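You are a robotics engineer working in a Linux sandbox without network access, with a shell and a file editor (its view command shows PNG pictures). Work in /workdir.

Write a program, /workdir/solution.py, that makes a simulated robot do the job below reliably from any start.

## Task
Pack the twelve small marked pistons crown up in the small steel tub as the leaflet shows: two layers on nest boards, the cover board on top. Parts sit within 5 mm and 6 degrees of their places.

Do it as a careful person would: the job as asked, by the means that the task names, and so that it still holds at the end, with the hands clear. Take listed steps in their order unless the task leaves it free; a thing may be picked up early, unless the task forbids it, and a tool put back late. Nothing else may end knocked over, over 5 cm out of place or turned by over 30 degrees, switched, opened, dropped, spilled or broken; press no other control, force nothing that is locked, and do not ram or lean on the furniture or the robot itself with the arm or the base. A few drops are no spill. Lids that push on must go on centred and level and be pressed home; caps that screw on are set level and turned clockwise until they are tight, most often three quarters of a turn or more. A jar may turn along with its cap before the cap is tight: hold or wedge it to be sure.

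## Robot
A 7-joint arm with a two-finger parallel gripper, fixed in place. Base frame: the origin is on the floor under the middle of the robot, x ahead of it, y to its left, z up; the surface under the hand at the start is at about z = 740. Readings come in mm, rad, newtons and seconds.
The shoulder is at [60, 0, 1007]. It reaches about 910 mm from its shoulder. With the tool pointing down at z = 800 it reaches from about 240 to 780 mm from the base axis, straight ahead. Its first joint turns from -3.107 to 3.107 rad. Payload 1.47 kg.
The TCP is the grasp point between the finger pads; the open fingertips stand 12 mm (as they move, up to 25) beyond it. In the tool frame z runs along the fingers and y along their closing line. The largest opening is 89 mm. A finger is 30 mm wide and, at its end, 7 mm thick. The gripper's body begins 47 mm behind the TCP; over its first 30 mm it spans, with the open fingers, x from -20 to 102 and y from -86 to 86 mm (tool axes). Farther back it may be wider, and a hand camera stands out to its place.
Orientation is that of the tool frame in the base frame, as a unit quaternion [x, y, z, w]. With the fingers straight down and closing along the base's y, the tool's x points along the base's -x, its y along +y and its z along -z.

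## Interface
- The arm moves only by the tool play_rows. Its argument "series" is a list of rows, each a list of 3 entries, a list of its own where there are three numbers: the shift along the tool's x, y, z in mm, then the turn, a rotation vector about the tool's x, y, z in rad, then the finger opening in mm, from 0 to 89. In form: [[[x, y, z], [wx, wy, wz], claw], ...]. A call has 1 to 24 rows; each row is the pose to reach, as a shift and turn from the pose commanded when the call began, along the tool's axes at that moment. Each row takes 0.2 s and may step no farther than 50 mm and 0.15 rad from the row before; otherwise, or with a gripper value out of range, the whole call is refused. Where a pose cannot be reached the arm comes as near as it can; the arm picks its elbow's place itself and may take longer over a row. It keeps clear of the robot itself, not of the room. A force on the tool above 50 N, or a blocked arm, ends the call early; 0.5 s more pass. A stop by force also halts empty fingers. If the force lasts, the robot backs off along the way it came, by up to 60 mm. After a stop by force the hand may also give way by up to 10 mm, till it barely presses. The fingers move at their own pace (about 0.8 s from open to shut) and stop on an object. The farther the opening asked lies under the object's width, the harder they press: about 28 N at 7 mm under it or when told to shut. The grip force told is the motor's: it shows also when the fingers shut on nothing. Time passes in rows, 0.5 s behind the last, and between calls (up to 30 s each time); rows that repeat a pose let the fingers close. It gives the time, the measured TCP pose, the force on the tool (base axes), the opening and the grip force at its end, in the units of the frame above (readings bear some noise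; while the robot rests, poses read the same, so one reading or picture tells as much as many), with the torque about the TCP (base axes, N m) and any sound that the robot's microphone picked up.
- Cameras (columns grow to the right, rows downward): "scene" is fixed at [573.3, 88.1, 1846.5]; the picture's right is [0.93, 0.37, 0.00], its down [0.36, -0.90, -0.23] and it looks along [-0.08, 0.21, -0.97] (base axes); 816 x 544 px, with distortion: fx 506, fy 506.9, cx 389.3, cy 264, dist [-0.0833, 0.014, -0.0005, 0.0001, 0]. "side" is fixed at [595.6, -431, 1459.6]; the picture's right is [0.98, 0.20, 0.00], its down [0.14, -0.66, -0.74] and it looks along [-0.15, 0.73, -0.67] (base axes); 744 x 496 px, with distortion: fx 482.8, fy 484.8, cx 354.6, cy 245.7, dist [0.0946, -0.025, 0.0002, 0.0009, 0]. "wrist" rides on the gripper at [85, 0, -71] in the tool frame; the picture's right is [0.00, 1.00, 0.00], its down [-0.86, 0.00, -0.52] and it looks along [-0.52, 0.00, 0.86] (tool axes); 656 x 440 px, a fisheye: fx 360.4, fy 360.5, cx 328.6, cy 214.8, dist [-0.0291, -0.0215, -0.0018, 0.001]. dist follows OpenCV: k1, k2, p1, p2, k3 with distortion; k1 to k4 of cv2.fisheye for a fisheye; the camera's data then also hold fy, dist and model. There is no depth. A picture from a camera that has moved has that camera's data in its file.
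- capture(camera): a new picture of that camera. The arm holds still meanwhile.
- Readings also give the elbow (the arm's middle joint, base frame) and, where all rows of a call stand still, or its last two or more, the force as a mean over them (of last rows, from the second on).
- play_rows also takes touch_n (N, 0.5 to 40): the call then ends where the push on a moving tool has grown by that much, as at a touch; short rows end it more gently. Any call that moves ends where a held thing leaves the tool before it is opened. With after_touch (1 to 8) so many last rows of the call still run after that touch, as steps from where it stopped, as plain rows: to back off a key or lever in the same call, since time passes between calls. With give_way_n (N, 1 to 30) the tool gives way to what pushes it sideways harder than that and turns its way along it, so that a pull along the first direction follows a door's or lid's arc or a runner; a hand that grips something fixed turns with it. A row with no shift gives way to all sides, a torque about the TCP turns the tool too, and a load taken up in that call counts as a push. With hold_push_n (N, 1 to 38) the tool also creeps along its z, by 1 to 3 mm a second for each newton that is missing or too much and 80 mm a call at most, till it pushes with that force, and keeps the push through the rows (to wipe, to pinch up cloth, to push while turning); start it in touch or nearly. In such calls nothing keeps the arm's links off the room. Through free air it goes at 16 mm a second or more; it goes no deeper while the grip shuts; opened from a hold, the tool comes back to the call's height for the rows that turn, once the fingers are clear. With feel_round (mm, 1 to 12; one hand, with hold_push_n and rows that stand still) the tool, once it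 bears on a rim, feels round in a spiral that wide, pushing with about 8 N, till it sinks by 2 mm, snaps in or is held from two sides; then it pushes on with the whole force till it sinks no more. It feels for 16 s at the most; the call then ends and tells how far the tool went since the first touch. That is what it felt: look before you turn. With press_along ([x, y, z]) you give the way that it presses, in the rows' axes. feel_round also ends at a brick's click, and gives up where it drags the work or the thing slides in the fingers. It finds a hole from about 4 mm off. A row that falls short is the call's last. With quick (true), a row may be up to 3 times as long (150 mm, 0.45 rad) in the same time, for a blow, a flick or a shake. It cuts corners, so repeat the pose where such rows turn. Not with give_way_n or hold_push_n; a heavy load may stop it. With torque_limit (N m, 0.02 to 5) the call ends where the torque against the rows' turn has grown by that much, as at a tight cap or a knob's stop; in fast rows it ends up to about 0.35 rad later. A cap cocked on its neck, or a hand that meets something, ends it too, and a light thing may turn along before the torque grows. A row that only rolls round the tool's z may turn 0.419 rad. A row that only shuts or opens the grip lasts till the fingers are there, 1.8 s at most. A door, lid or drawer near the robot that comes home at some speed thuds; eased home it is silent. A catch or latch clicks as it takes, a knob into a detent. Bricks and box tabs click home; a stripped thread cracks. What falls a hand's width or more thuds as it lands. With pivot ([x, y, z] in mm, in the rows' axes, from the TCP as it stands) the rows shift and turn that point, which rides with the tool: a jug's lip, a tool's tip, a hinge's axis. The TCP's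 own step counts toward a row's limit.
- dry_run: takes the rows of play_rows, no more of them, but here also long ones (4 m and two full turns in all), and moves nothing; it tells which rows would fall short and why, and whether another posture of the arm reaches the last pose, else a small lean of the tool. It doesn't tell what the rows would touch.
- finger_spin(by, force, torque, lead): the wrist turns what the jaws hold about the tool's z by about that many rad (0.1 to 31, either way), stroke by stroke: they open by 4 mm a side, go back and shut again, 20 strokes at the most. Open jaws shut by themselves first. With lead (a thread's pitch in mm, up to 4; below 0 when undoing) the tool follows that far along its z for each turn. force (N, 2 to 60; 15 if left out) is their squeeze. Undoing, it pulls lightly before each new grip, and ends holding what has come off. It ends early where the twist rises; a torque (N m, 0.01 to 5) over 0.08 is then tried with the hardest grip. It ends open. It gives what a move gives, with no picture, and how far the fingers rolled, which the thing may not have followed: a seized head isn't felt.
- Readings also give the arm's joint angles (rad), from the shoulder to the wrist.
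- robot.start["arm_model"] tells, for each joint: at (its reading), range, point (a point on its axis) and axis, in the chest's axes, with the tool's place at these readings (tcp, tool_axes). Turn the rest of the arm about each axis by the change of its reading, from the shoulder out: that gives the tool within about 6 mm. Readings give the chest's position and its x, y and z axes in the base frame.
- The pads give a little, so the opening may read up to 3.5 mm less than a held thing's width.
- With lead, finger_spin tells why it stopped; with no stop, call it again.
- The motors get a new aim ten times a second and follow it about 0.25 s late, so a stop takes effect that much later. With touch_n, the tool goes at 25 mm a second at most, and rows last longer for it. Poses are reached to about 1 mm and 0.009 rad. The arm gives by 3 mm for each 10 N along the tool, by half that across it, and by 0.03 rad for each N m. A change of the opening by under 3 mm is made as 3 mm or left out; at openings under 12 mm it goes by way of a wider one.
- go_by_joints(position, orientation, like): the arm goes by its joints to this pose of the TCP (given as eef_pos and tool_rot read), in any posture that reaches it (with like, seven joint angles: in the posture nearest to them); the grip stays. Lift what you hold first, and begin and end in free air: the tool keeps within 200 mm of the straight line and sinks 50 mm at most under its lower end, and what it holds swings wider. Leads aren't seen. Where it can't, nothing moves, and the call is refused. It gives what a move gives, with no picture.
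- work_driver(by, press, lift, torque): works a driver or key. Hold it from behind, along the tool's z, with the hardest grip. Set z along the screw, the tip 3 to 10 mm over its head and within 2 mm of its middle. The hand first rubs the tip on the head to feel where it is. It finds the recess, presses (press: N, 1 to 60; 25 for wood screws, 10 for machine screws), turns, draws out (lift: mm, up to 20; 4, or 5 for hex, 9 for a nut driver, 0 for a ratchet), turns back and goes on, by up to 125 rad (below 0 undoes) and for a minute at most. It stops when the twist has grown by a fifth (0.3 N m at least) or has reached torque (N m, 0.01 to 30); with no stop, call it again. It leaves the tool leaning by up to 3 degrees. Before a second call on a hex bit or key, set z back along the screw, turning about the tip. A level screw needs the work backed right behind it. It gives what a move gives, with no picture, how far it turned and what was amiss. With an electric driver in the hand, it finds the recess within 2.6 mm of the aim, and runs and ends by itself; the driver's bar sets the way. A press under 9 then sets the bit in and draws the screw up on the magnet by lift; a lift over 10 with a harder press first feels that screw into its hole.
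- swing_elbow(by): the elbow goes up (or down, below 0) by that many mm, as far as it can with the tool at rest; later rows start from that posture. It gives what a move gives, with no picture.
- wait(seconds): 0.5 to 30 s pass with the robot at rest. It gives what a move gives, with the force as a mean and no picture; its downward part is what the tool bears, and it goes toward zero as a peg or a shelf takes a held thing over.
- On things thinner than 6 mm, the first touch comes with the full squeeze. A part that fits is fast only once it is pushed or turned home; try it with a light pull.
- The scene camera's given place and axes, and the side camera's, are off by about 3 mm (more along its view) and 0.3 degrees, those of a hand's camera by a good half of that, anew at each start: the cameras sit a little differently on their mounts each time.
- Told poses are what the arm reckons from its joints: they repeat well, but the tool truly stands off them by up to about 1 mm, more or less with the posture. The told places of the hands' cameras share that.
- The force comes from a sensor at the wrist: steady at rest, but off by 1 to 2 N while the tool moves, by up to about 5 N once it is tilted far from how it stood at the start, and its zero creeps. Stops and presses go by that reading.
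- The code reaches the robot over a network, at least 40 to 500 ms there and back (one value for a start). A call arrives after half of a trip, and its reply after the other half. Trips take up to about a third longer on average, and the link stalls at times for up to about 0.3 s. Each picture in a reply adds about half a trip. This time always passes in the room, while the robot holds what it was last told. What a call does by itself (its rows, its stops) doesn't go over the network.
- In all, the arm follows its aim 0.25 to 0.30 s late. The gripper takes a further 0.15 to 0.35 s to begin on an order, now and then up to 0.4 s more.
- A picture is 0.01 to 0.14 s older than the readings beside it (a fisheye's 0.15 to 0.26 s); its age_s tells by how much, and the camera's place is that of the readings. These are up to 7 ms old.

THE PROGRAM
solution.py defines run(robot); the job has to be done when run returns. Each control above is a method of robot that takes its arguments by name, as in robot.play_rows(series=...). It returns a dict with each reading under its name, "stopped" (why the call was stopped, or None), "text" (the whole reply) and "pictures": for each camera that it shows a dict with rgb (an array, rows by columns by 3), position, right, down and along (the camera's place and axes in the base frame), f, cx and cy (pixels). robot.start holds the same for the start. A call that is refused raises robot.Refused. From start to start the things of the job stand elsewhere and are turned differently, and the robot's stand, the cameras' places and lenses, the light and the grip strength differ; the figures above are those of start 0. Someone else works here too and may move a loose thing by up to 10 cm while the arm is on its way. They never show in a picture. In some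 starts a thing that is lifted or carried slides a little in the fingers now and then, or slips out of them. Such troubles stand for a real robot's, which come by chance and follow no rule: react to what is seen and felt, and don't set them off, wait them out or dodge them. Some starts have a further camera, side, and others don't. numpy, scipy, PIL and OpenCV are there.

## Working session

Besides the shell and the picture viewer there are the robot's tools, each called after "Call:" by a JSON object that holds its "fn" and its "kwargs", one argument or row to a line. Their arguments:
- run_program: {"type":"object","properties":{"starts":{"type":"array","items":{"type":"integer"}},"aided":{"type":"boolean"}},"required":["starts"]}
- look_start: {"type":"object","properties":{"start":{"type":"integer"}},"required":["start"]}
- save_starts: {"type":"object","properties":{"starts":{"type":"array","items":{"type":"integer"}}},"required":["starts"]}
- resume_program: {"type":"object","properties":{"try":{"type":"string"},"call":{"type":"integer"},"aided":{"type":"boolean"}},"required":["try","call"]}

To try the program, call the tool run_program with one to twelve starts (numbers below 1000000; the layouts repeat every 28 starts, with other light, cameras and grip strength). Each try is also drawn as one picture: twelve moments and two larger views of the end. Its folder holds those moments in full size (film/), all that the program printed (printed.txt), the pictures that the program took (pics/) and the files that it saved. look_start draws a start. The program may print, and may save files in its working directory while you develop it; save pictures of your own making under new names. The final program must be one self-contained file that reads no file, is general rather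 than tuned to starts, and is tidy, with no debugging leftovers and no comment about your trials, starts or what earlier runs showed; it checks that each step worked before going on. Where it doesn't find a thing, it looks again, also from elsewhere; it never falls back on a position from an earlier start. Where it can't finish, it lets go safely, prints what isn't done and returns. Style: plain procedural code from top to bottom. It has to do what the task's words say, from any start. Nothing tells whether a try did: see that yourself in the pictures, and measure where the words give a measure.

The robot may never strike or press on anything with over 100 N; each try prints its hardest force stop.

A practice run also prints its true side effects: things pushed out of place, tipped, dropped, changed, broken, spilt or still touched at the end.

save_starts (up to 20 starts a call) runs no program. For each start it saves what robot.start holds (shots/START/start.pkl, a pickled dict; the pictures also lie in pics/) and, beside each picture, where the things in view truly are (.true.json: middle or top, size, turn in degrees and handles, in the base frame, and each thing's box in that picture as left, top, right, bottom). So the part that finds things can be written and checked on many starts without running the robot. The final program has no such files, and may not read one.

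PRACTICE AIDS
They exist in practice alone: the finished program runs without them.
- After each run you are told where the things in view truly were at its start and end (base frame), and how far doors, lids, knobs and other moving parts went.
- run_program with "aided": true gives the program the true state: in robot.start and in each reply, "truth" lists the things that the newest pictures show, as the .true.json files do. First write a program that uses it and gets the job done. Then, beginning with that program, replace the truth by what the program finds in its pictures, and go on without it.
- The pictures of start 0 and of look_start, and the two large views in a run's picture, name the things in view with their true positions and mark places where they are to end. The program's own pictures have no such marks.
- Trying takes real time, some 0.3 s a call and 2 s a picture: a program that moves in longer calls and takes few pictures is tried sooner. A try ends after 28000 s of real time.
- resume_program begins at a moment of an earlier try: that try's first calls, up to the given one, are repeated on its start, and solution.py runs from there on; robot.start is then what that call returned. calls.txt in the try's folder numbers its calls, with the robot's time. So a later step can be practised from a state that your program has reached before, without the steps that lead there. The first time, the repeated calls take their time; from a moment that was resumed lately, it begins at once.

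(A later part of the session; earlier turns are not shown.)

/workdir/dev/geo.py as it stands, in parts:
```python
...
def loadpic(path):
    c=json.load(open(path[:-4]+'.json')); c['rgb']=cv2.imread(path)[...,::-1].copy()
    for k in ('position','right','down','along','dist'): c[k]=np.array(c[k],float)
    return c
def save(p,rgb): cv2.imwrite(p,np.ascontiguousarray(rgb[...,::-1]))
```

View /workdir/v/a.png

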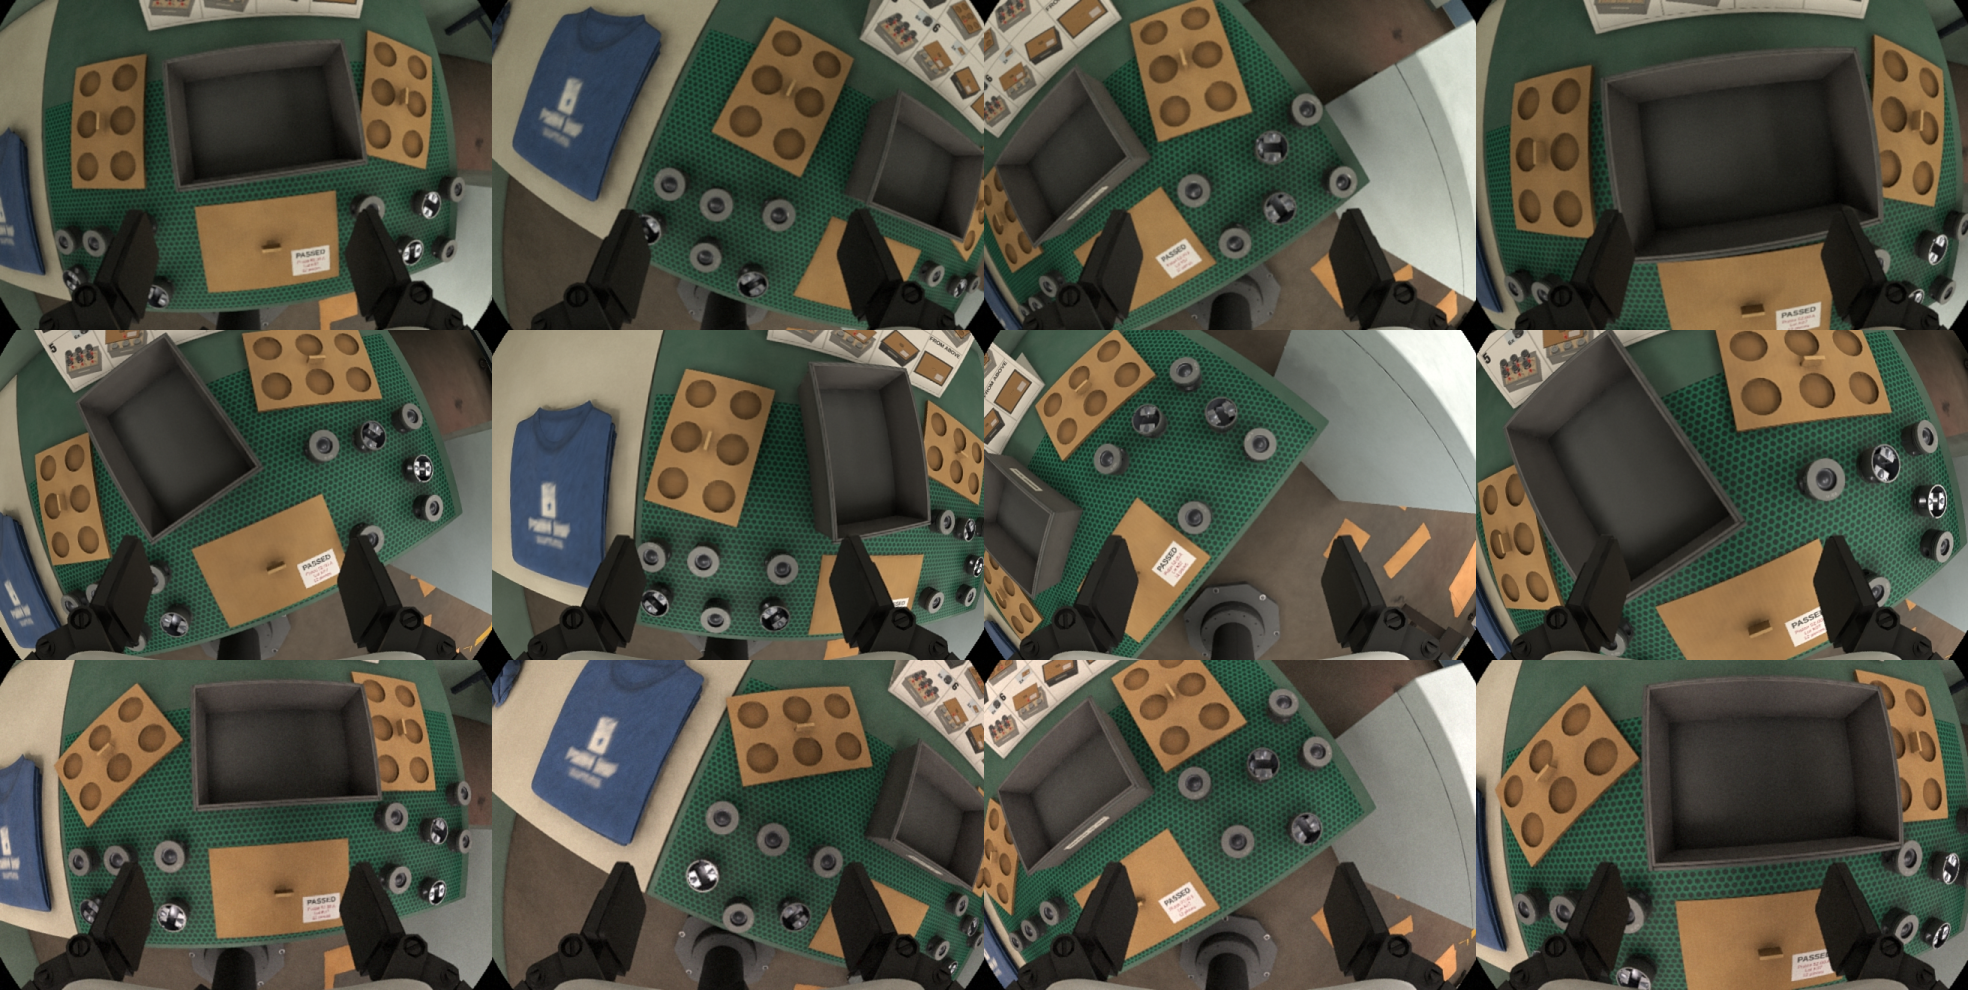

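```bash
cd /workdir; python3 -c "
import sys,glob; sys.path.insert(0,'dev')
from geo import *
f=['015','022','026','031','038','042','045','048','054']
im=[loadpic(f'runs/008_start19/pics/{x}_wrist.png')['rgb'] for x in f]
save('v/a.png',np.vstack([np.hstack(im[i:i+3]) for i in (0,3,6)]))
"; cat runs/008_start19/pics/042_wrist.json; cat runs/008_start19/calls.txt | tail -30 | cut -c1-200
```

```text
{"position": [605.4, 473.8, 999.3], "right": [0.6561, -0.7547, 0.0028], "down": [-0.6473, -0.5608, 0.5162], "along": [-0.3881, -0.3406, -0.8564], "f": 360.4, "cx": 328.6, "cy": 214.8, "fy": 360.5, "dist": [-0.0291, -0.0215, -0.0018, 0.001], "model": "fisheye", "age_s": 0.21}16 19.4 s capture
17 25.1 s play_rows
18 25.1 s capture
19 26.5 s play_rows
20 27.9 s play_rows
21 29.0 s wait
22 29.0 s capture
23 31.7 s play_rows
24 33.5 s play_rows
25 34.5 s wait
26 34.6 s capture
27 35.6 s play_rows
28 36.4 s play_rows
29 38.4 s play_rows
30 39.5 s play_rows
31 40.6 s wait
32 40.6 s capture
33 43.7 s play_rows
34 44.5 s play_rows
35 44.5 s capture
36 46.0 s play_rows
37 46.8 s play_rows
38 46.9 s capture
39 49.2 s play_rows
40 49.3 s capture
41 50.7 s play_rows
42 52.0 s play_rows
43 54.0 s play_rows
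44 55.1 s wait
45 55.1 s capture
```

View /workdir/v/a.png

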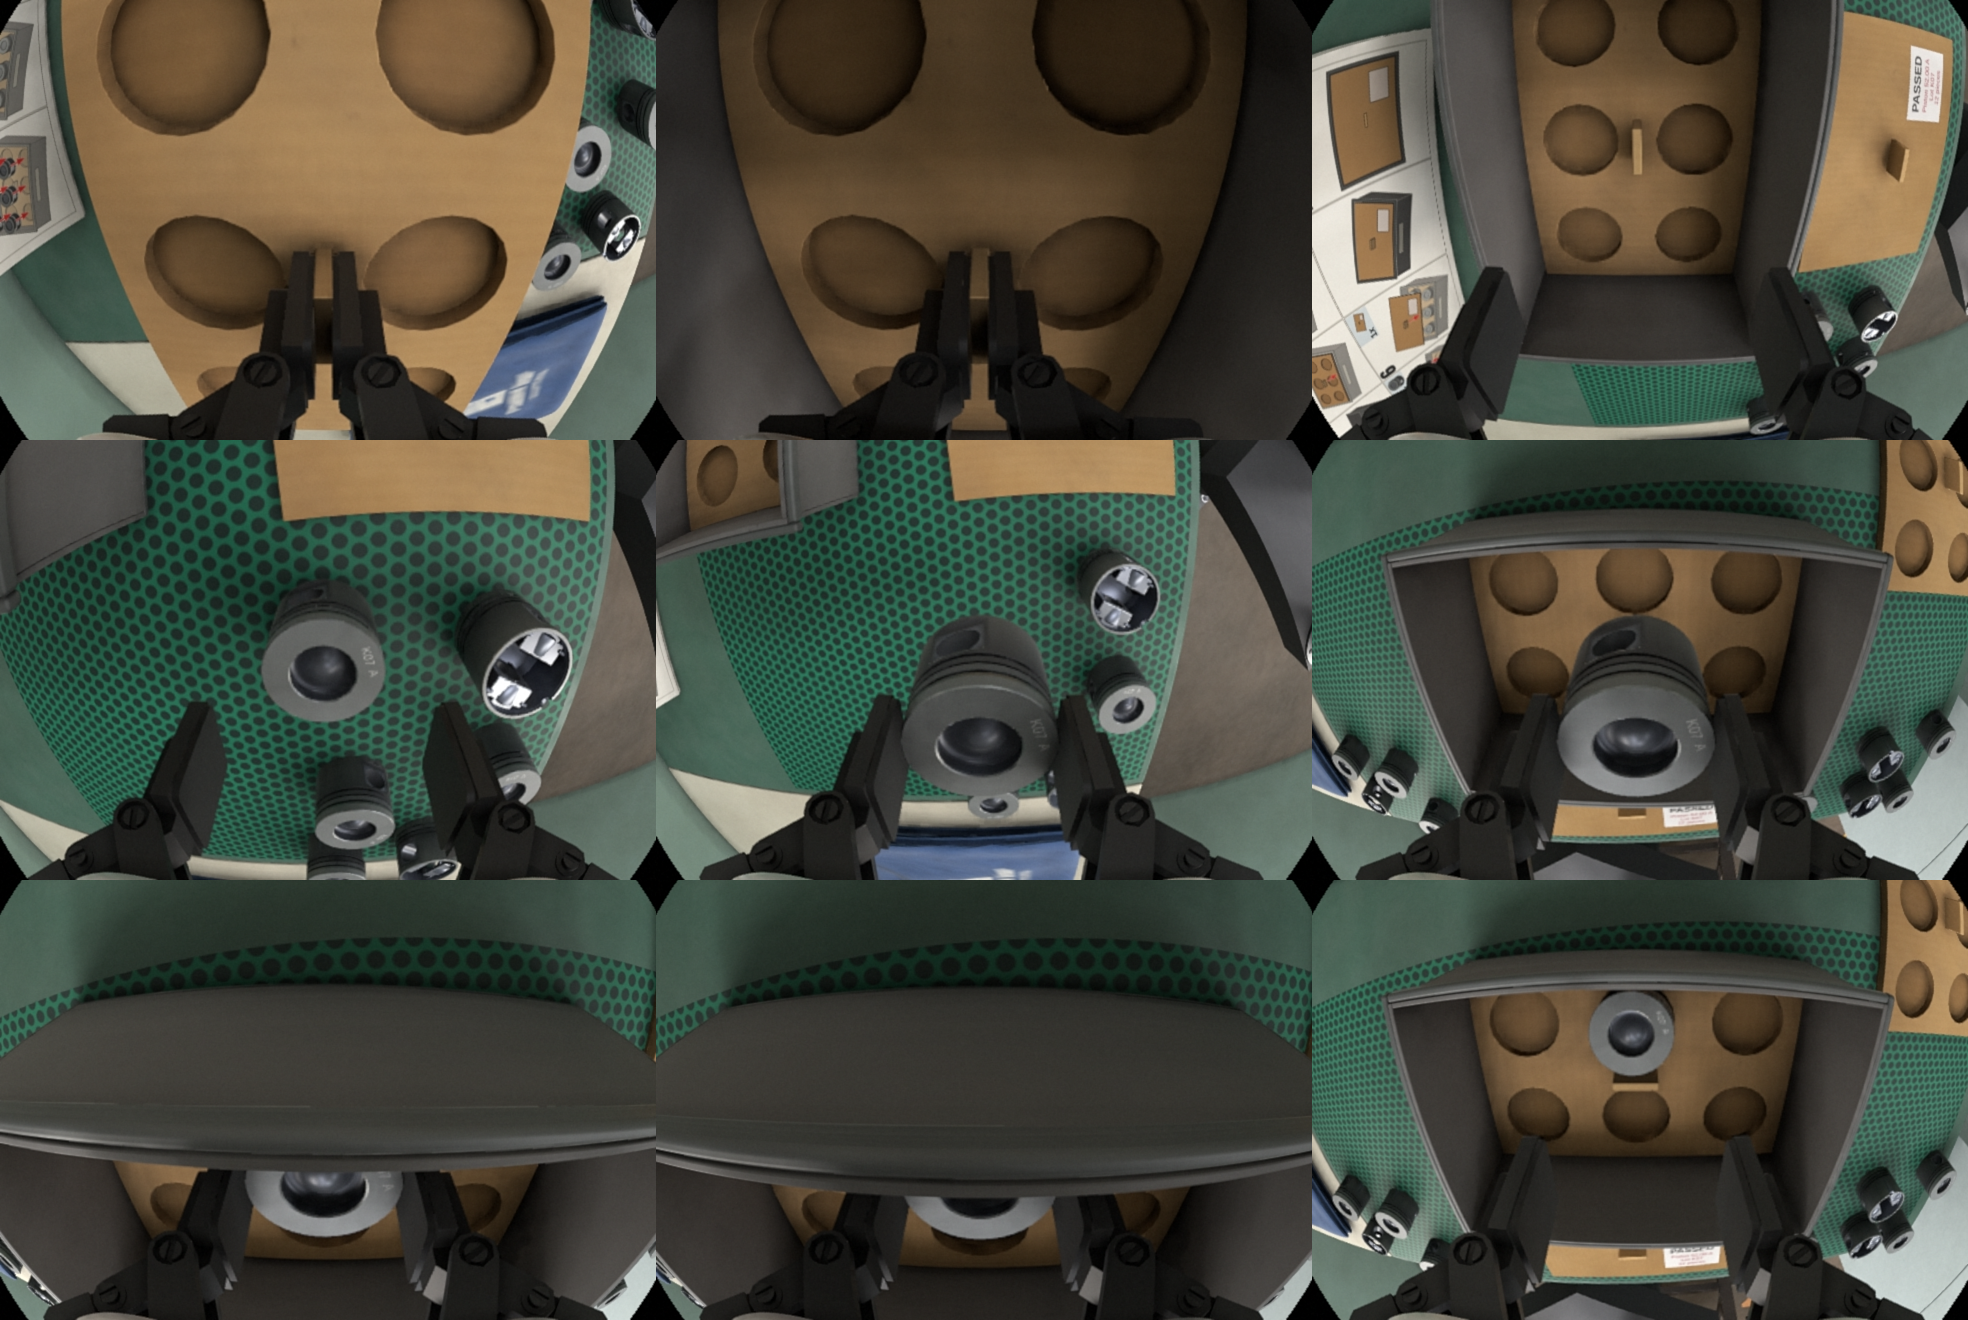

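```bash
cd /workdir; cat > dev/p1.py <<'EOF'
"""Packs twelve pistons crown up in a steel tub: nest board, six pistons, nest board, six pistons, cover."""
import cv2
import numpy as np
from scipy.spatial.transform import Rotation

# Sizes in mm. The tub and the boards have u along their length, v across it and the label towards -v.
TABLE = 740.0
SHOULDER = np.array([60.0, 0.0, 1007.0])
UP = np.array([0.0, 0.0, 1.0])
RIM = TABLE + 108.0
TUB_INSIDE = np.array([126.0, 86.0])
TUB_OUTSIDE = np.array([132.0, 92.0])
BOARD = np.array([123.5, 83.5])
THICKNESS = {'nest': 12.0, 'cover': 4.0}
TAB = np.array([15.0, 3.0, 24.0])
LABEL = np.array([66.0, -38.0])
POCKETS = np.array([[u, v] for u in (-81.0, 81.0, 0.0) for v in (40.5, -40.5)])
POCKET_RADIUS = 27.1
POCKET_DEPTH = 8.4
RADIUS = 26.0
HEIGHT = 46.0
BOARD_TOPS = TABLE + np.array([16.0, 65.6, 107.2])
CAMERA = np.array([85.0, 0.0, -71.0])

# Outlines of the hand as (half width along x, corners in y and z), a finger's from the inner edge of its tip.
FINGER = [(15.0, [(0, -37), (0, 0), (6.5, 0), (6.5, -37)]),
          (8.5, [(6.5, -5), (14, -9), (14, -41), (6.5, -41)]),
          (16.0, [(0, -37), (12, -39), (14, -49), (-5, -70)]),
          (7.0, [(14, -40), (48, -73), (48, -82), (5, -82)])]
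BODY = [(21.0, [(-52, -75), (-35, -50), (35, -50), (52, -75)]),
        (38.0, [(-52, -160), (-52, -78), (52, -78), (52, -160)]),
        (48.0, [(-48, -160), (-48, -295), (48, -295), (48, -160)])]

arm = {}
world = {}


class Trouble(Exception):
    """A step did not work as planned."""


# ---------------------------------------------------------------- geometry

def wrap(angle):
    return (angle + np.pi) % (2 * np.pi) - np.pi


def unit(v):
    return v / (np.linalg.norm(v, axis=-1, keepdims=True) + 1e-12)


def turn(rotvec):
    return Rotation.from_rotvec(rotvec).as_matrix()


def frame(p, R):
    T = np.eye(4)
    T[:3, :3], T[:3, 3] = R, p
    return T


def flat(x, y, z, yaw=0.0):
    return frame([x, y, z], turn(yaw * UP))


def shifted(T, by):
    return frame(T[:3, 3] + by, T[:3, :3])


def carry(T, points):
    return np.asarray(points, float) @ T[:3, :3].T + T[:3, 3]


def inverse(T):
    return frame(-T[:3, :3].T @ T[:3, 3], T[:3, :3].T)


def yaw_of(T):
    return np.arctan2(T[1, 0], T[0, 0])


def apart(A, B):
    return np.linalg.norm(A[:2, 3] - B[:2, 3])


def azimuth(p):
    return np.arctan2(p[1] - SHOULDER[1], p[0] - SHOULDER[0])


def polar(angle, radius, z):
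    return np.array([SHOULDER[0] + radius * np.cos(angle), SHOULDER[1] + radius * np.sin(angle), z])


def aim(heading, lean=0.0):
    """Tool axes with the camera towards the heading; a lean above zero tips the fingers that way."""
    c, s, cl, sl = np.cos(heading), np.sin(heading), np.cos(lean), np.sin(lean)
    return np.array([[c * cl, s, c * sl], [s * cl, -c, s * sl], [sl, 0.0, -cl]])


def heading_of(T):
    return np.arctan2(T[0, 1], -T[1, 1])


def lean_of(T):
    return np.arctan2(T[2, 0], -T[2, 2])


def fingertip(opening):
    """How far the fingertips stand beyond the TCP."""
    return np.sqrt(55.0 ** 2 - (opening / 2 - 9.0) ** 2) - 29.9


def prism(half_width, corners, spacing):
    corners = np.array(corners + corners[:1], float)
    outline = np.vstack([np.linspace(a, b, int(np.linalg.norm(b - a) / spacing) + 1, endpoint=False)
                         for a, b in zip(corners, corners[1:])])
    return np.vstack([np.insert(outline, 0, x, axis=1) for x in (-half_width, 0.0, half_width)])


def finger_parts(opening):
    return [(prism(*part, 4.0) + [0.0, opening / 2, fingertip(opening)]) * [1, side, 1]
            for part in FINGER for side in (1, -1)]


# ---------------------------------------------------------------- pictures

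def project(view, points):
    """Pixels of points in the base frame; points that the camera cannot see land outside the picture."""
    x, y, z = np.moveaxis((points - view['pose'][:3, 3]) @ view['pose'][:3, :3], -1, 0)
    k = view['dist']
    r = np.hypot(x, y) + 1e-9
    angle = np.arctan2(r, z)
    if view['model'] == 'fisheye':
        t = angle ** 2
        scale = np.where(angle < 1.15, angle * (1 + t * (k[0] + t * (k[1] + t * (k[2] + t * k[3])))), 9.0) / r
    else:
        t = np.tan(np.minimum(angle, 0.9))
        scale = np.where(angle < 0.9, t * (1 + t ** 2 * (k[0] + t ** 2 * k[1])), 9.0) / r
    return np.stack([view['cx'] + view['f'] * x * scale, view['cy'] + view['fy'] * y * scale], -1)


def sample(image, pixels):
    pixels = pixels.astype(np.float32)
    return cv2.remap(image, pixels[..., 0], pixels[..., 1], cv2.INTER_LINEAR)


def ramp(x, low, high):
    return np.clip((x - low) / (high - low), 0, 1).astype(np.float32)


def hide(view, points):
    """Marks the pixels that a convex thing covers as unusable."""
    pixels = project(view, points)
    pixels = pixels[np.abs(pixels).max(1) < 1500]
    if len(pixels) > 2:
        hull = cv2.convexHull(pixels.astype(np.int32))
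        cv2.fillConvexPoly(view['seen'], hull, 0)
        cv2.polylines(view['seen'], [hull], True, 0, 9)


def prepare(picture):
    """A picture with its camera's pose and maps of what is wood, green or grey in it."""
    view = {key: picture[key] for key in ('f', 'fy', 'cx', 'cy', 'dist', 'model')}
    axes = np.column_stack([picture['right'], picture['down'], picture['along']])
    view['pose'] = frame(picture['position'], Rotation.from_matrix(axes).as_matrix())
    view['rgb'] = np.asarray(picture['rgb'], np.float32)
    view['light'] = view['rgb'].mean(2)
    red, green, blue = np.moveaxis(np.log(cv2.GaussianBlur(view['rgb'], (0, 0), 1.0) + 3), 2, 0)
    view['wood'] = ramp(red - blue, 0.33, 0.5)
    view['green'] = ramp(green - (red + blue) / 2, 0.11, 0.19) * ramp(green - red, 0.05, 0.15)
    view['grey'] = 1 - np.maximum(view['wood'], view['green'])
    rows, columns = np.indices(view['light'].shape)
    view['seen'] = (np.hypot(columns - view['cx'], rows - view['cy']) < 0.96 * view['f']).astype(np.float32)
    return view


def prepare_wrist(picture, tool, opening):
    view = prepare(picture)
    view['pose'] = view['pose'] @ arm['mount']
    view['tool'] = tool
    for part in finger_parts(opening) + [prism(*BODY[0], 8.0)]:
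        hide(view, carry(tool, part))
    return view


def grid(T, half, step):
    """Points of a plane patch round the origin of T, as rows along v and columns along u."""
    u, v = np.meshgrid(*(np.arange(-round(h / step), round(h / step) + 1) * step for h in half))
    return carry(T, np.stack([u, v, np.zeros_like(u)], -1))
EOF
cat > dev/h.py <<'EOF'
import sys,glob,json,pickle,os,time
sys.path.insert(0,'/workdir/dev')
src=''.join(open(f).read()+'\n\n' for f in sorted(glob.glob('/workdir/dev/p[1-9].py')))
exec(compile(src,'sol','exec'))
import geo
save=geo.save
arm['mount']=np.eye(4)
CAMAX=Rotation.from_matrix(np.column_stack([[0,1,0],[-0.857,0,-0.515],[-0.515,0,0.857]])).as_matrix()
def load(path,opening=89):
    c=geo.loadpic(path)
    if 'wrist' not in path: return prepare(c)
    v=prepare(c); tool=v['pose']@inverse(frame(CAMERA,CAMAX))
    return prepare_wrist(c,tool,opening)
def gam(im,g=.6): return (255*(np.clip(im,0,255)/255.)**g).astype(np.uint8)
def orth(v,T,half,step,key='rgb'): return sample(v[key],project(v,grid(T,half,step)))[::-1]
def wr(run): return sorted(glob.glob(f'/workdir/runs/{run}/pics/*wrist.png'))
S9=(1,2,4,7,8,10,12,14,15,18,26,27)
def tile(ims,n):
    h=max(i.shape[0] for i in ims); w=max(i.shape[1] for i in ims)
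    ims=[np.pad(i if i.ndim==3 else np.dstack([i]*3),((0,h-i.shape[0]),(0,w-i.shape[1]),(0,0))) for i in ims]
    while len(ims)%n: ims.append(np.zeros_like(ims[0]))
    return np.vstack([np.hstack(ims[i:i+n]) for i in range(0,len(ims),n)]).astype(np.uint8)
EOF
python3 -c "
exec(open('dev/h.py').read())
ims=[]
for p,w in [(wr('009_start1')[2],89),(wr('009_start26')[1],89),('runs/008_start19/pics/042_wrist.png',52),('runs/008_start19/pics/022_wrist.png',6)]:
    v=load(p,w); o=gam(v['rgb']); o[...,2]=np.where(v['seen']>0,o[...,2],150); ims+= [o,np.dstack([v['wood'],v['green'],v['grey']*.5])*255]
save('v/a.png',tile(ims,4)[::1,::1])
"
```

```text
(no output)
```

View /workdir/v/a.png

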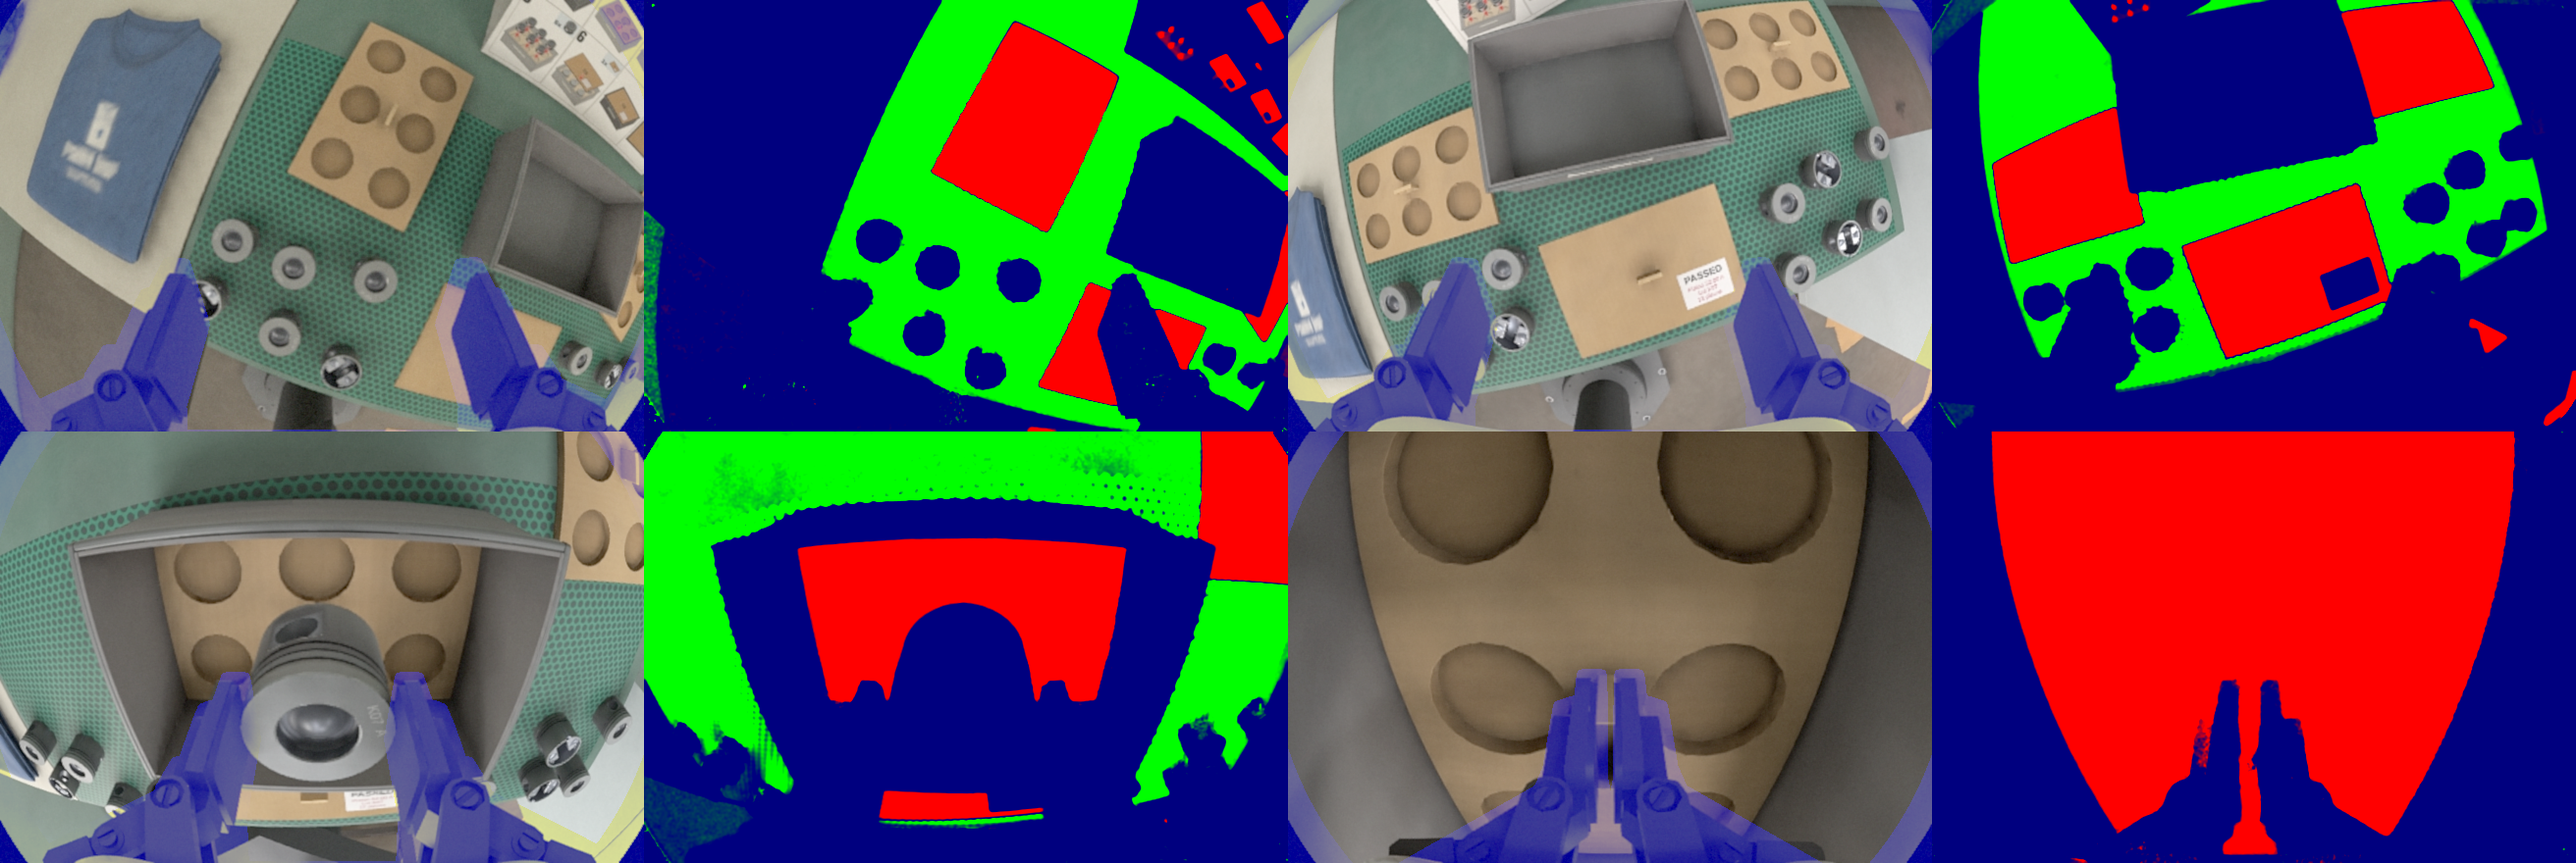

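```bash
cd /workdir; cat > dev/p2.py <<'EOF'
# ---------------------------------------------------------------- finding things

def patch(view, T, half, step, *keys):
    pixels = project(view, grid(T, half, step))
    return [sample(view[key], pixels) for key in keys]


def mosaic(views, T, half, step, key):
    """The most that any of the views sees of one colour on a plane patch, and where any of them sees at all."""
    patches = np.array([patch(view, T, half, step, key, 'seen') for view in views])
    return (patches[:, 0] * patches[:, 1]).max(0), patches[:, 1].max(0)


def box_corners(T, half, low, high):
    return carry(T, [[a * half[0], b * half[1], z] for a in (-1, 1) for b in (-1, 1) for z in (low, high)])


def without_tub(view):
    view = dict(view, seen=view['seen'].copy())
    hide(view, box_corners(world['tub'], TUB_OUTSIDE, TABLE - RIM, 0.0))
    return view


def best_rectangle(inner, outer, T, step, half, band):
    """Pose and score of the rectangle that has most of one map along its inside and of the other round it."""
    reach = np.hypot(*half) + 20
    points = grid(np.eye(4), (reach, reach), step)
    best = (T, -1.0)
    for yaw in np.radians(np.arange(0, 180, 4)):
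        edge = (np.abs(carry(flat(0, 0, 0, -yaw), points)[..., :2]) - half).max(-1)
        inside, outside = ((edge < -1) & (edge > -band)), ((edge > 1) & (edge < 12))
        score = (cv2.filter2D(inner, -1, inside / inside.sum(), borderType=cv2.BORDER_CONSTANT)
                 * cv2.filter2D(outer, -1, outside / outside.sum(), borderType=cv2.BORDER_CONSTANT))
        row, column = np.unravel_index(score.argmax(), score.shape)
        if score[row, column] > best[1]:
            offset = (np.array([column, row]) - np.array(score.shape[::-1]) // 2) * step
            best = (T @ flat(*offset, 0, yaw), score[row, column])
    return best


def detect_tub(views, near, half):
    T = flat(near[0], near[1], RIM)
    for view in views:
        view['colour'] = 1 - view['grey']
    colour, seen = mosaic(views, T, (half, half), 4.0, 'colour')
    return best_rectangle(seen - colour, colour + 0.5 * (1 - seen), T, 4.0, TUB_OUTSIDE, 9)


def detect_boards(views, near, half):
    """Loose boards on the table, each with its kind and the pose of its top."""
    T = flat(near[0], near[1], TABLE + 8)
    wood, seen = mosaic(views, T, (half, half), 4.0, 'wood')
    points = grid(T, (half, half), 4.0)
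    boards = []
    for _ in range(3):
        pose, score = best_rectangle(wood + 0.4 * (1 - seen), 1 - wood, T, 4.0, BOARD, 30)
        if score < 0.6:
            break
        wood[(np.abs(carry(inverse(pose), points)[..., :2]) < BOARD + 4).all(-1)] = 0
        boards.append(identify_board(views, pose))
    return boards


def identify_board(views, pose):
    """Tells the cover from a nest board by its label, and turns the pose so that the label lies right."""
    blank = []
    for side in (1, -1):
        wood, seen = mosaic(views, pose @ flat(*(side * LABEL), 0), (26, 16), 2.0, 'wood')
        blank.append((seen - wood).sum() / max(seen.sum(), 0.3 * seen.size))
    kind = 'cover' if max(blank) > 0.75 else 'nest'
    yaw = yaw_of(pose) + (np.pi if kind == 'cover' and blank[1] > blank[0] else 0.0)
    return {'kind': kind, 'pose': flat(*pose[:2, 3], TABLE + THICKNESS[kind], yaw)}


def label_contrast(views, tub):
    """How much whiter the middle of each long outer wall is than the rest of it; None where no view shows it."""
    found = []
    for side in (-1, 1):
        wall = tub @ frame([0, side * (TUB_INSIDE[1] + 2), -54], turn([np.pi / 2, 0, 0]))
        values = []
        for view in views:
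            ray = unit(carry(inverse(tub), view['pose'][:3, 3]) - [0, side * TUB_OUTSIDE[1], -54])
            light, seen = patch(view, wall, (100, 36), 2.0, 'light', 'seen')
            if side * ray[1] > 0.22 and seen[:, 30:-30].mean() > 0.9:
                values.append(np.percentile(light[:, 30:-30], 85) / np.median(light[seen > 0.5]))
        found.append(max(values, default=None))
    return found


def end_score(view, T, half):
    """For each place on a plane patch, how well a grey disc of a piston's size with a clear edge fits there."""
    step = 1.5
    rgb, grey, seen = patch(view, T, half, step, 'rgb', 'grey', 'seen')
    red = np.log(cv2.GaussianBlur(rgb[..., 0], (0, 0), 0.8) + 10)
    blue = np.log(cv2.GaussianBlur(rgb[..., 2], (0, 0), 0.8) + 10)
    bright = np.where(grey < 0.5, np.minimum(red, blue), (red + blue) / 2).astype(np.float32)
    gx, gy = cv2.Sobel(bright, -1, 1, 0) / 8, cv2.Sobel(bright, -1, 0, 1) / 8
    weight = seen / np.sqrt(gx ** 2 + gy ** 2 + 0.03 ** 2)
    x, y = np.moveaxis(grid(np.eye(4), (30, 30), step)[..., :2], -1, 0)
    r = np.hypot(x, y) + 1e-6
    ring, disc = np.exp(-((r - RADIUS + 0.3) / 1.1) ** 2), r < RADIUS - 2
    edge = -(cv2.filter2D(gx * weight, -1, ring * x / r) + cv2.filter2D(gy * weight, -1, ring * y / r)) / ring.sum()
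    return edge * ramp(cv2.filter2D(grey * seen, -1, disc / disc.sum()), 0.75, 0.95)


def is_crown(view, T):
    """A crown is an even grey ring round its bowl; the open end shows a dark hollow with bright bosses."""
    angles = np.linspace(0, 2 * np.pi, 48, endpoint=False)
    points = np.array([[[r * np.cos(a), r * np.sin(a), 0] for a in angles] for r in (17.5, 19.0, 20.5)])
    light = sample(view['light'], project(view, carry(T, points)))
    low, high = np.percentile(light, [10, 90])
    return low / high


def detect_standing(view, T, half):
    """Standing pistons whose upper end lies on a plane patch, each with the pose of that end."""
    score = end_score(view, T, half)
    points = grid(T, half, 1.5)
    pistons = []
    while score.max() > 0.55:
        best = np.unravel_index(score.argmax(), score.shape)
        pose = flat(*points[best])
        pistons.append({'pose': pose, 'score': score[best], 'even': is_crown(view, pose),
                        'slant': np.arccos(unit(view['pose'][:3, 3] - points[best])[2])})
        score[np.linalg.norm(points - points[best], axis=-1) < 44] = 0
    return pistons
EOF
cat > dev/t1.py <<'EOF'
exec(open('dev/h.py').read())
ims=[]
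for s in S9:
    t=time.time()
    vs=[load(p) for p in wr(f'009_start{s}')[1:4]]
    c=polar(azimuth(vs[0]['pose'][:3,3]),520,0)
    tub,sc=detect_tub(vs,c,450); world['tub']=tub
    lc=label_contrast(vs,tub)
    v2=[without_tub(v) for v in vs]
    bs=detect_boards(v2,c,600)
    print(s,'tub',np.round(tub[:2,3]),round(np.degrees(yaw_of(tub))),round(sc,2),lc,[(b['kind'],*np.round(b['pose'][:2,3]).astype(int).tolist(),round(np.degrees(yaw_of(b['pose'])))) for b in bs])
    for v in v2:
        ps=detect_standing(v,flat(*v['pose'][:2,3],786),(400,400))
        print('   ',' '.join(f"{p['score']:.2f}/{p['even']:.2f}" for p in ps))
        o=gam(v['rgb']).copy()
        for p in ps:
            q=project(v,p['pose'][:3,3]); cv2.circle(o,tuple(q.astype(int)),6,(255,0,0) if p['even']>.55 else (255,255,0),-1)
        for T,h in [(tub,TUB_OUTSIDE)]+[(b['pose'],BOARD) for b in bs]:
            for q in project(v,box_corners(T,h,0,0)): cv2.circle(o,tuple(q.astype(int)),3,(0,255,255),-1)
        ims.append(cv2.resize(o,None,fx=.5,fy=.5,interpolation=cv2.INTER_AREA))
    print('   t',round(time.time()-t,1))
save('v/a.png',tile(ims,6))
EOF
python3 dev/t1.py
```

```text
1 tub [590. 393.] 136 0.92 [None, None] [('cover', 430, 241, -44), ('nest', 410, 621, 40)]
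    0.89/0.89 0.79/0.90 0.67/0.18 0.63/0.07 0.57/0.75 0.57/0.58
    0.99/0.94 0.99/0.94 0.99/0.93 0.99/0.89 0.76/0.94 0.69/0.77 0.61/0.58 0.59/0.07 0.58/0.19 0.55/0.48
    0.99/0.92 0.99/0.92 0.99/0.93 0.93/0.94 0.79/0.16 0.76/0.22 0.58/0.70
   t 4.5
2 tub [598. 336.] 56 0.82 [np.float32(2.0468624), np.float32(1.0234663)] [('cover', 438, 148, -44), ('nest', 766, 148, 52), ('nest', 442, 624, 44)]
    0.86/0.92 0.82/0.10 0.61/0.19
    0.99/0.93 0.99/0.92 0.99/0.93 0.98/0.94 0.71/0.02 0.70/0.76 0.59/0.63
    0.99/0.92 0.99/0.94 0.98/0.95 0.98/0.92 0.84/0.14 0.78/0.17 0.58/0.69
   t 4.4
4 tub [572. 453.] 52 0.75 [np.float32(1.0367498), np.float32(2.165438)] [('nest', 820, 345, 32), ('cover', 412, 245, -44), ('nest', 348, 669, 20)]
    0.99/0.92 0.97/0.88 0.81/0.13 0.55/0.73
    0.99/0.93 0.99/0.93 0.98/0.92 0.98/0.90 0.78/0.08 0.68/0.79 0.59/0.64 0.56/0.86
    0.99/0.92 0.99/0.93 0.98/0.92 0.87/0.16 0.87/0.17 0.68/0.87 0.59/0.76
   t 4.7
7 tub [550. 395.] 120 0.73 [None, None] [('nest', 750, 163, 124), ('nest', 314, 591, 132), ('cover', 362, 235, 136)]
    0.99/0.92 0.82/0.15 0.62/0.74
    0.99/0.95 0.99/0.94 0.97/0.89 0.81/0.09 0.72/0.78 0.60/0.75 0.60/0.65 0.60/0.73
    0.99/0.92 0.99/0.92 0.98/0.94 0.85/0.21 0.84/0.15
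   t 4.2
8 tub [639. 369.] 56 0.74 [np.float32(2.0928173), np.float32(1.0216745)] [('cover', 507, 125, -44), ('nest', 879, 193, 124), ('nest', 451, 545, 36)]
    0.99/0.94 0.99/0.95 0.99/0.92 0.81/0.17 0.78/0.03 0.75/0.12
    0.99/0.93 0.99/0.93 0.99/0.93 0.99/0.95 0.72/0.13 0.70/0.77 0.60/0.59 0.60/0.04
    0.99/0.91 0.99/0.92 0.99/0.93 0.98/0.91 0.86/0.27 0.83/0.19 0.59/0.69
   t 3.9
10 tub [541. 470.] 136 0.88 [None, None] [('nest', 373, 726, 36), ('cover', 405, 322, -44), ('nest', 837, 274, 48)]
    0.99/0.94 0.99/0.83 0.84/0.93 0.78/0.10 0.72/0.88 0.58/0.77
    0.99/0.93 0.99/0.89 0.99/0.92 0.98/0.94 0.80/0.11 0.78/0.09 0.74/0.89 0.70/0.79 0.60/0.61
    0.99/0.95 0.99/0.93 0.99/0.90 0.98/0.93 0.98/0.93 0.87/0.21 0.81/0.17 0.57/0.69
   t 3.7
12 tub [ 636. -250.] 88 0.8 [None, np.float32(1.9844606)] [('cover', 420, -266, -92), ('nest', 716, 46, 88), ('nest', 664, -550, 40)]
    0.99/0.95 0.74/0.27 0.68/0.12 0.68/0.92 0.64/0.21 0.59/0.09 0.56/0.74
    0.99/0.91 0.99/0.94 0.99/0.95 0.70/0.79 0.59/0.05 0.58/0.62
    0.99/0.94 0.99/0.92 0.99/0.91 0.98/0.92 0.74/0.12 0.71/0.15
   t 3.5
14 tub [635. 409.] 132 0.85 [None, None] [('nest', 847, 265, 44), ('cover', 463, 249, -44), ('nest', 443, 661, 168)]
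    0.99/0.93 0.99/0.94 0.99/0.94 0.98/0.94 0.97/0.93 0.85/0.15 0.71/0.11 0.62/0.80
    0.99/0.91 0.99/0.87 0.98/0.90 0.84/0.08 0.78/0.92 0.70/0.76 0.60/0.60 0.60/0.07 0.57/0.48
    0.99/0.88 0.99/0.89 0.98/0.92 0.98/0.91 0.98/0.94 0.86/0.20 0.81/0.15 0.65/0.94 0.58/0.76
   t 3.4
15 tub [686. 255.] 156 0.85 [None, np.float32(2.2156155)] [('nest', 906, 79, 52), ('nest', 426, 435, 136), ('cover', 470, 99, -44)]
    0.99/0.92 0.99/0.93 0.83/0.09
    0.99/0.88 0.99/0.87 0.99/0.93 0.80/0.04 0.73/0.84 0.71/0.76 0.58/0.63 0.56/0.48
    0.99/0.89 0.99/0.90 0.92/0.86 0.87/0.91 0.84/0.08 0.83/0.16 0.59/0.69
   t 3.6
18 tub [504. 504.] 132 0.83 [None, None] [('cover', 332, 324, -44), ('nest', 268, 696, 136), ('nest', 732, 308, 128)]
    0.99/0.89 0.98/0.94 0.98/0.95 0.73/0.07 0.56/0.72 0.56/0.53
    0.99/0.89 0.99/0.94 0.99/0.95 0.98/0.94 0.85/0.93 0.81/0.09 0.69/0.76 0.65/0.09 0.61/0.60
    0.99/0.90 0.99/0.93 0.98/0.94 0.80/0.14 0.77/0.10 0.56/0.76
   t 3.0
26 tub [702. 336.] 128 0.68 [None, np.float32(2.0655398)] [('cover', 534, 180, -44), ('nest', 486, 536, 132), ('nest', 918, 144, 136)]
    0.98/0.96 0.98/0.92 0.98/0.93 0.91/0.91 0.91/0.89 0.75/0.85 0.70/0.06 0.65/0.17 0.61/0.14 0.58/0.70
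    0.99/0.91 0.99/0.92 0.99/0.94 0.98/0.94 0.76/0.08 0.70/0.77 0.62/0.09 0.59/0.63 0.56/0.50
    0.99/0.94 0.99/0.95 0.99/0.93 0.98/0.93 0.97/0.92 0.81/0.22 0.79/0.12 0.63/0.87 0.57/0.73
   t 3.3
27 tub [547. 455.] 48 0.85 [np.float32(2.1697066), np.float32(1.0395122)] [('cover', 391, 259, -48), ('nest', 443, 687, 36), ('nest', 795, 239, 84)]
    0.81/0.11 0.69/0.10 0.66/0.90 0.65/0.53 0.57/0.72
    0.99/0.91 0.99/0.96 0.99/0.91 0.98/0.95 0.70/0.79 0.65/0.05 0.64/0.86 0.63/0.06 0.63/0.19 0.61/0.61
    0.99/0.92 0.99/0.94 0.99/0.91 0.91/0.94 0.81/0.14 0.80/0.17 0.74/0.84 0.58/0.71
   t 3.5
```

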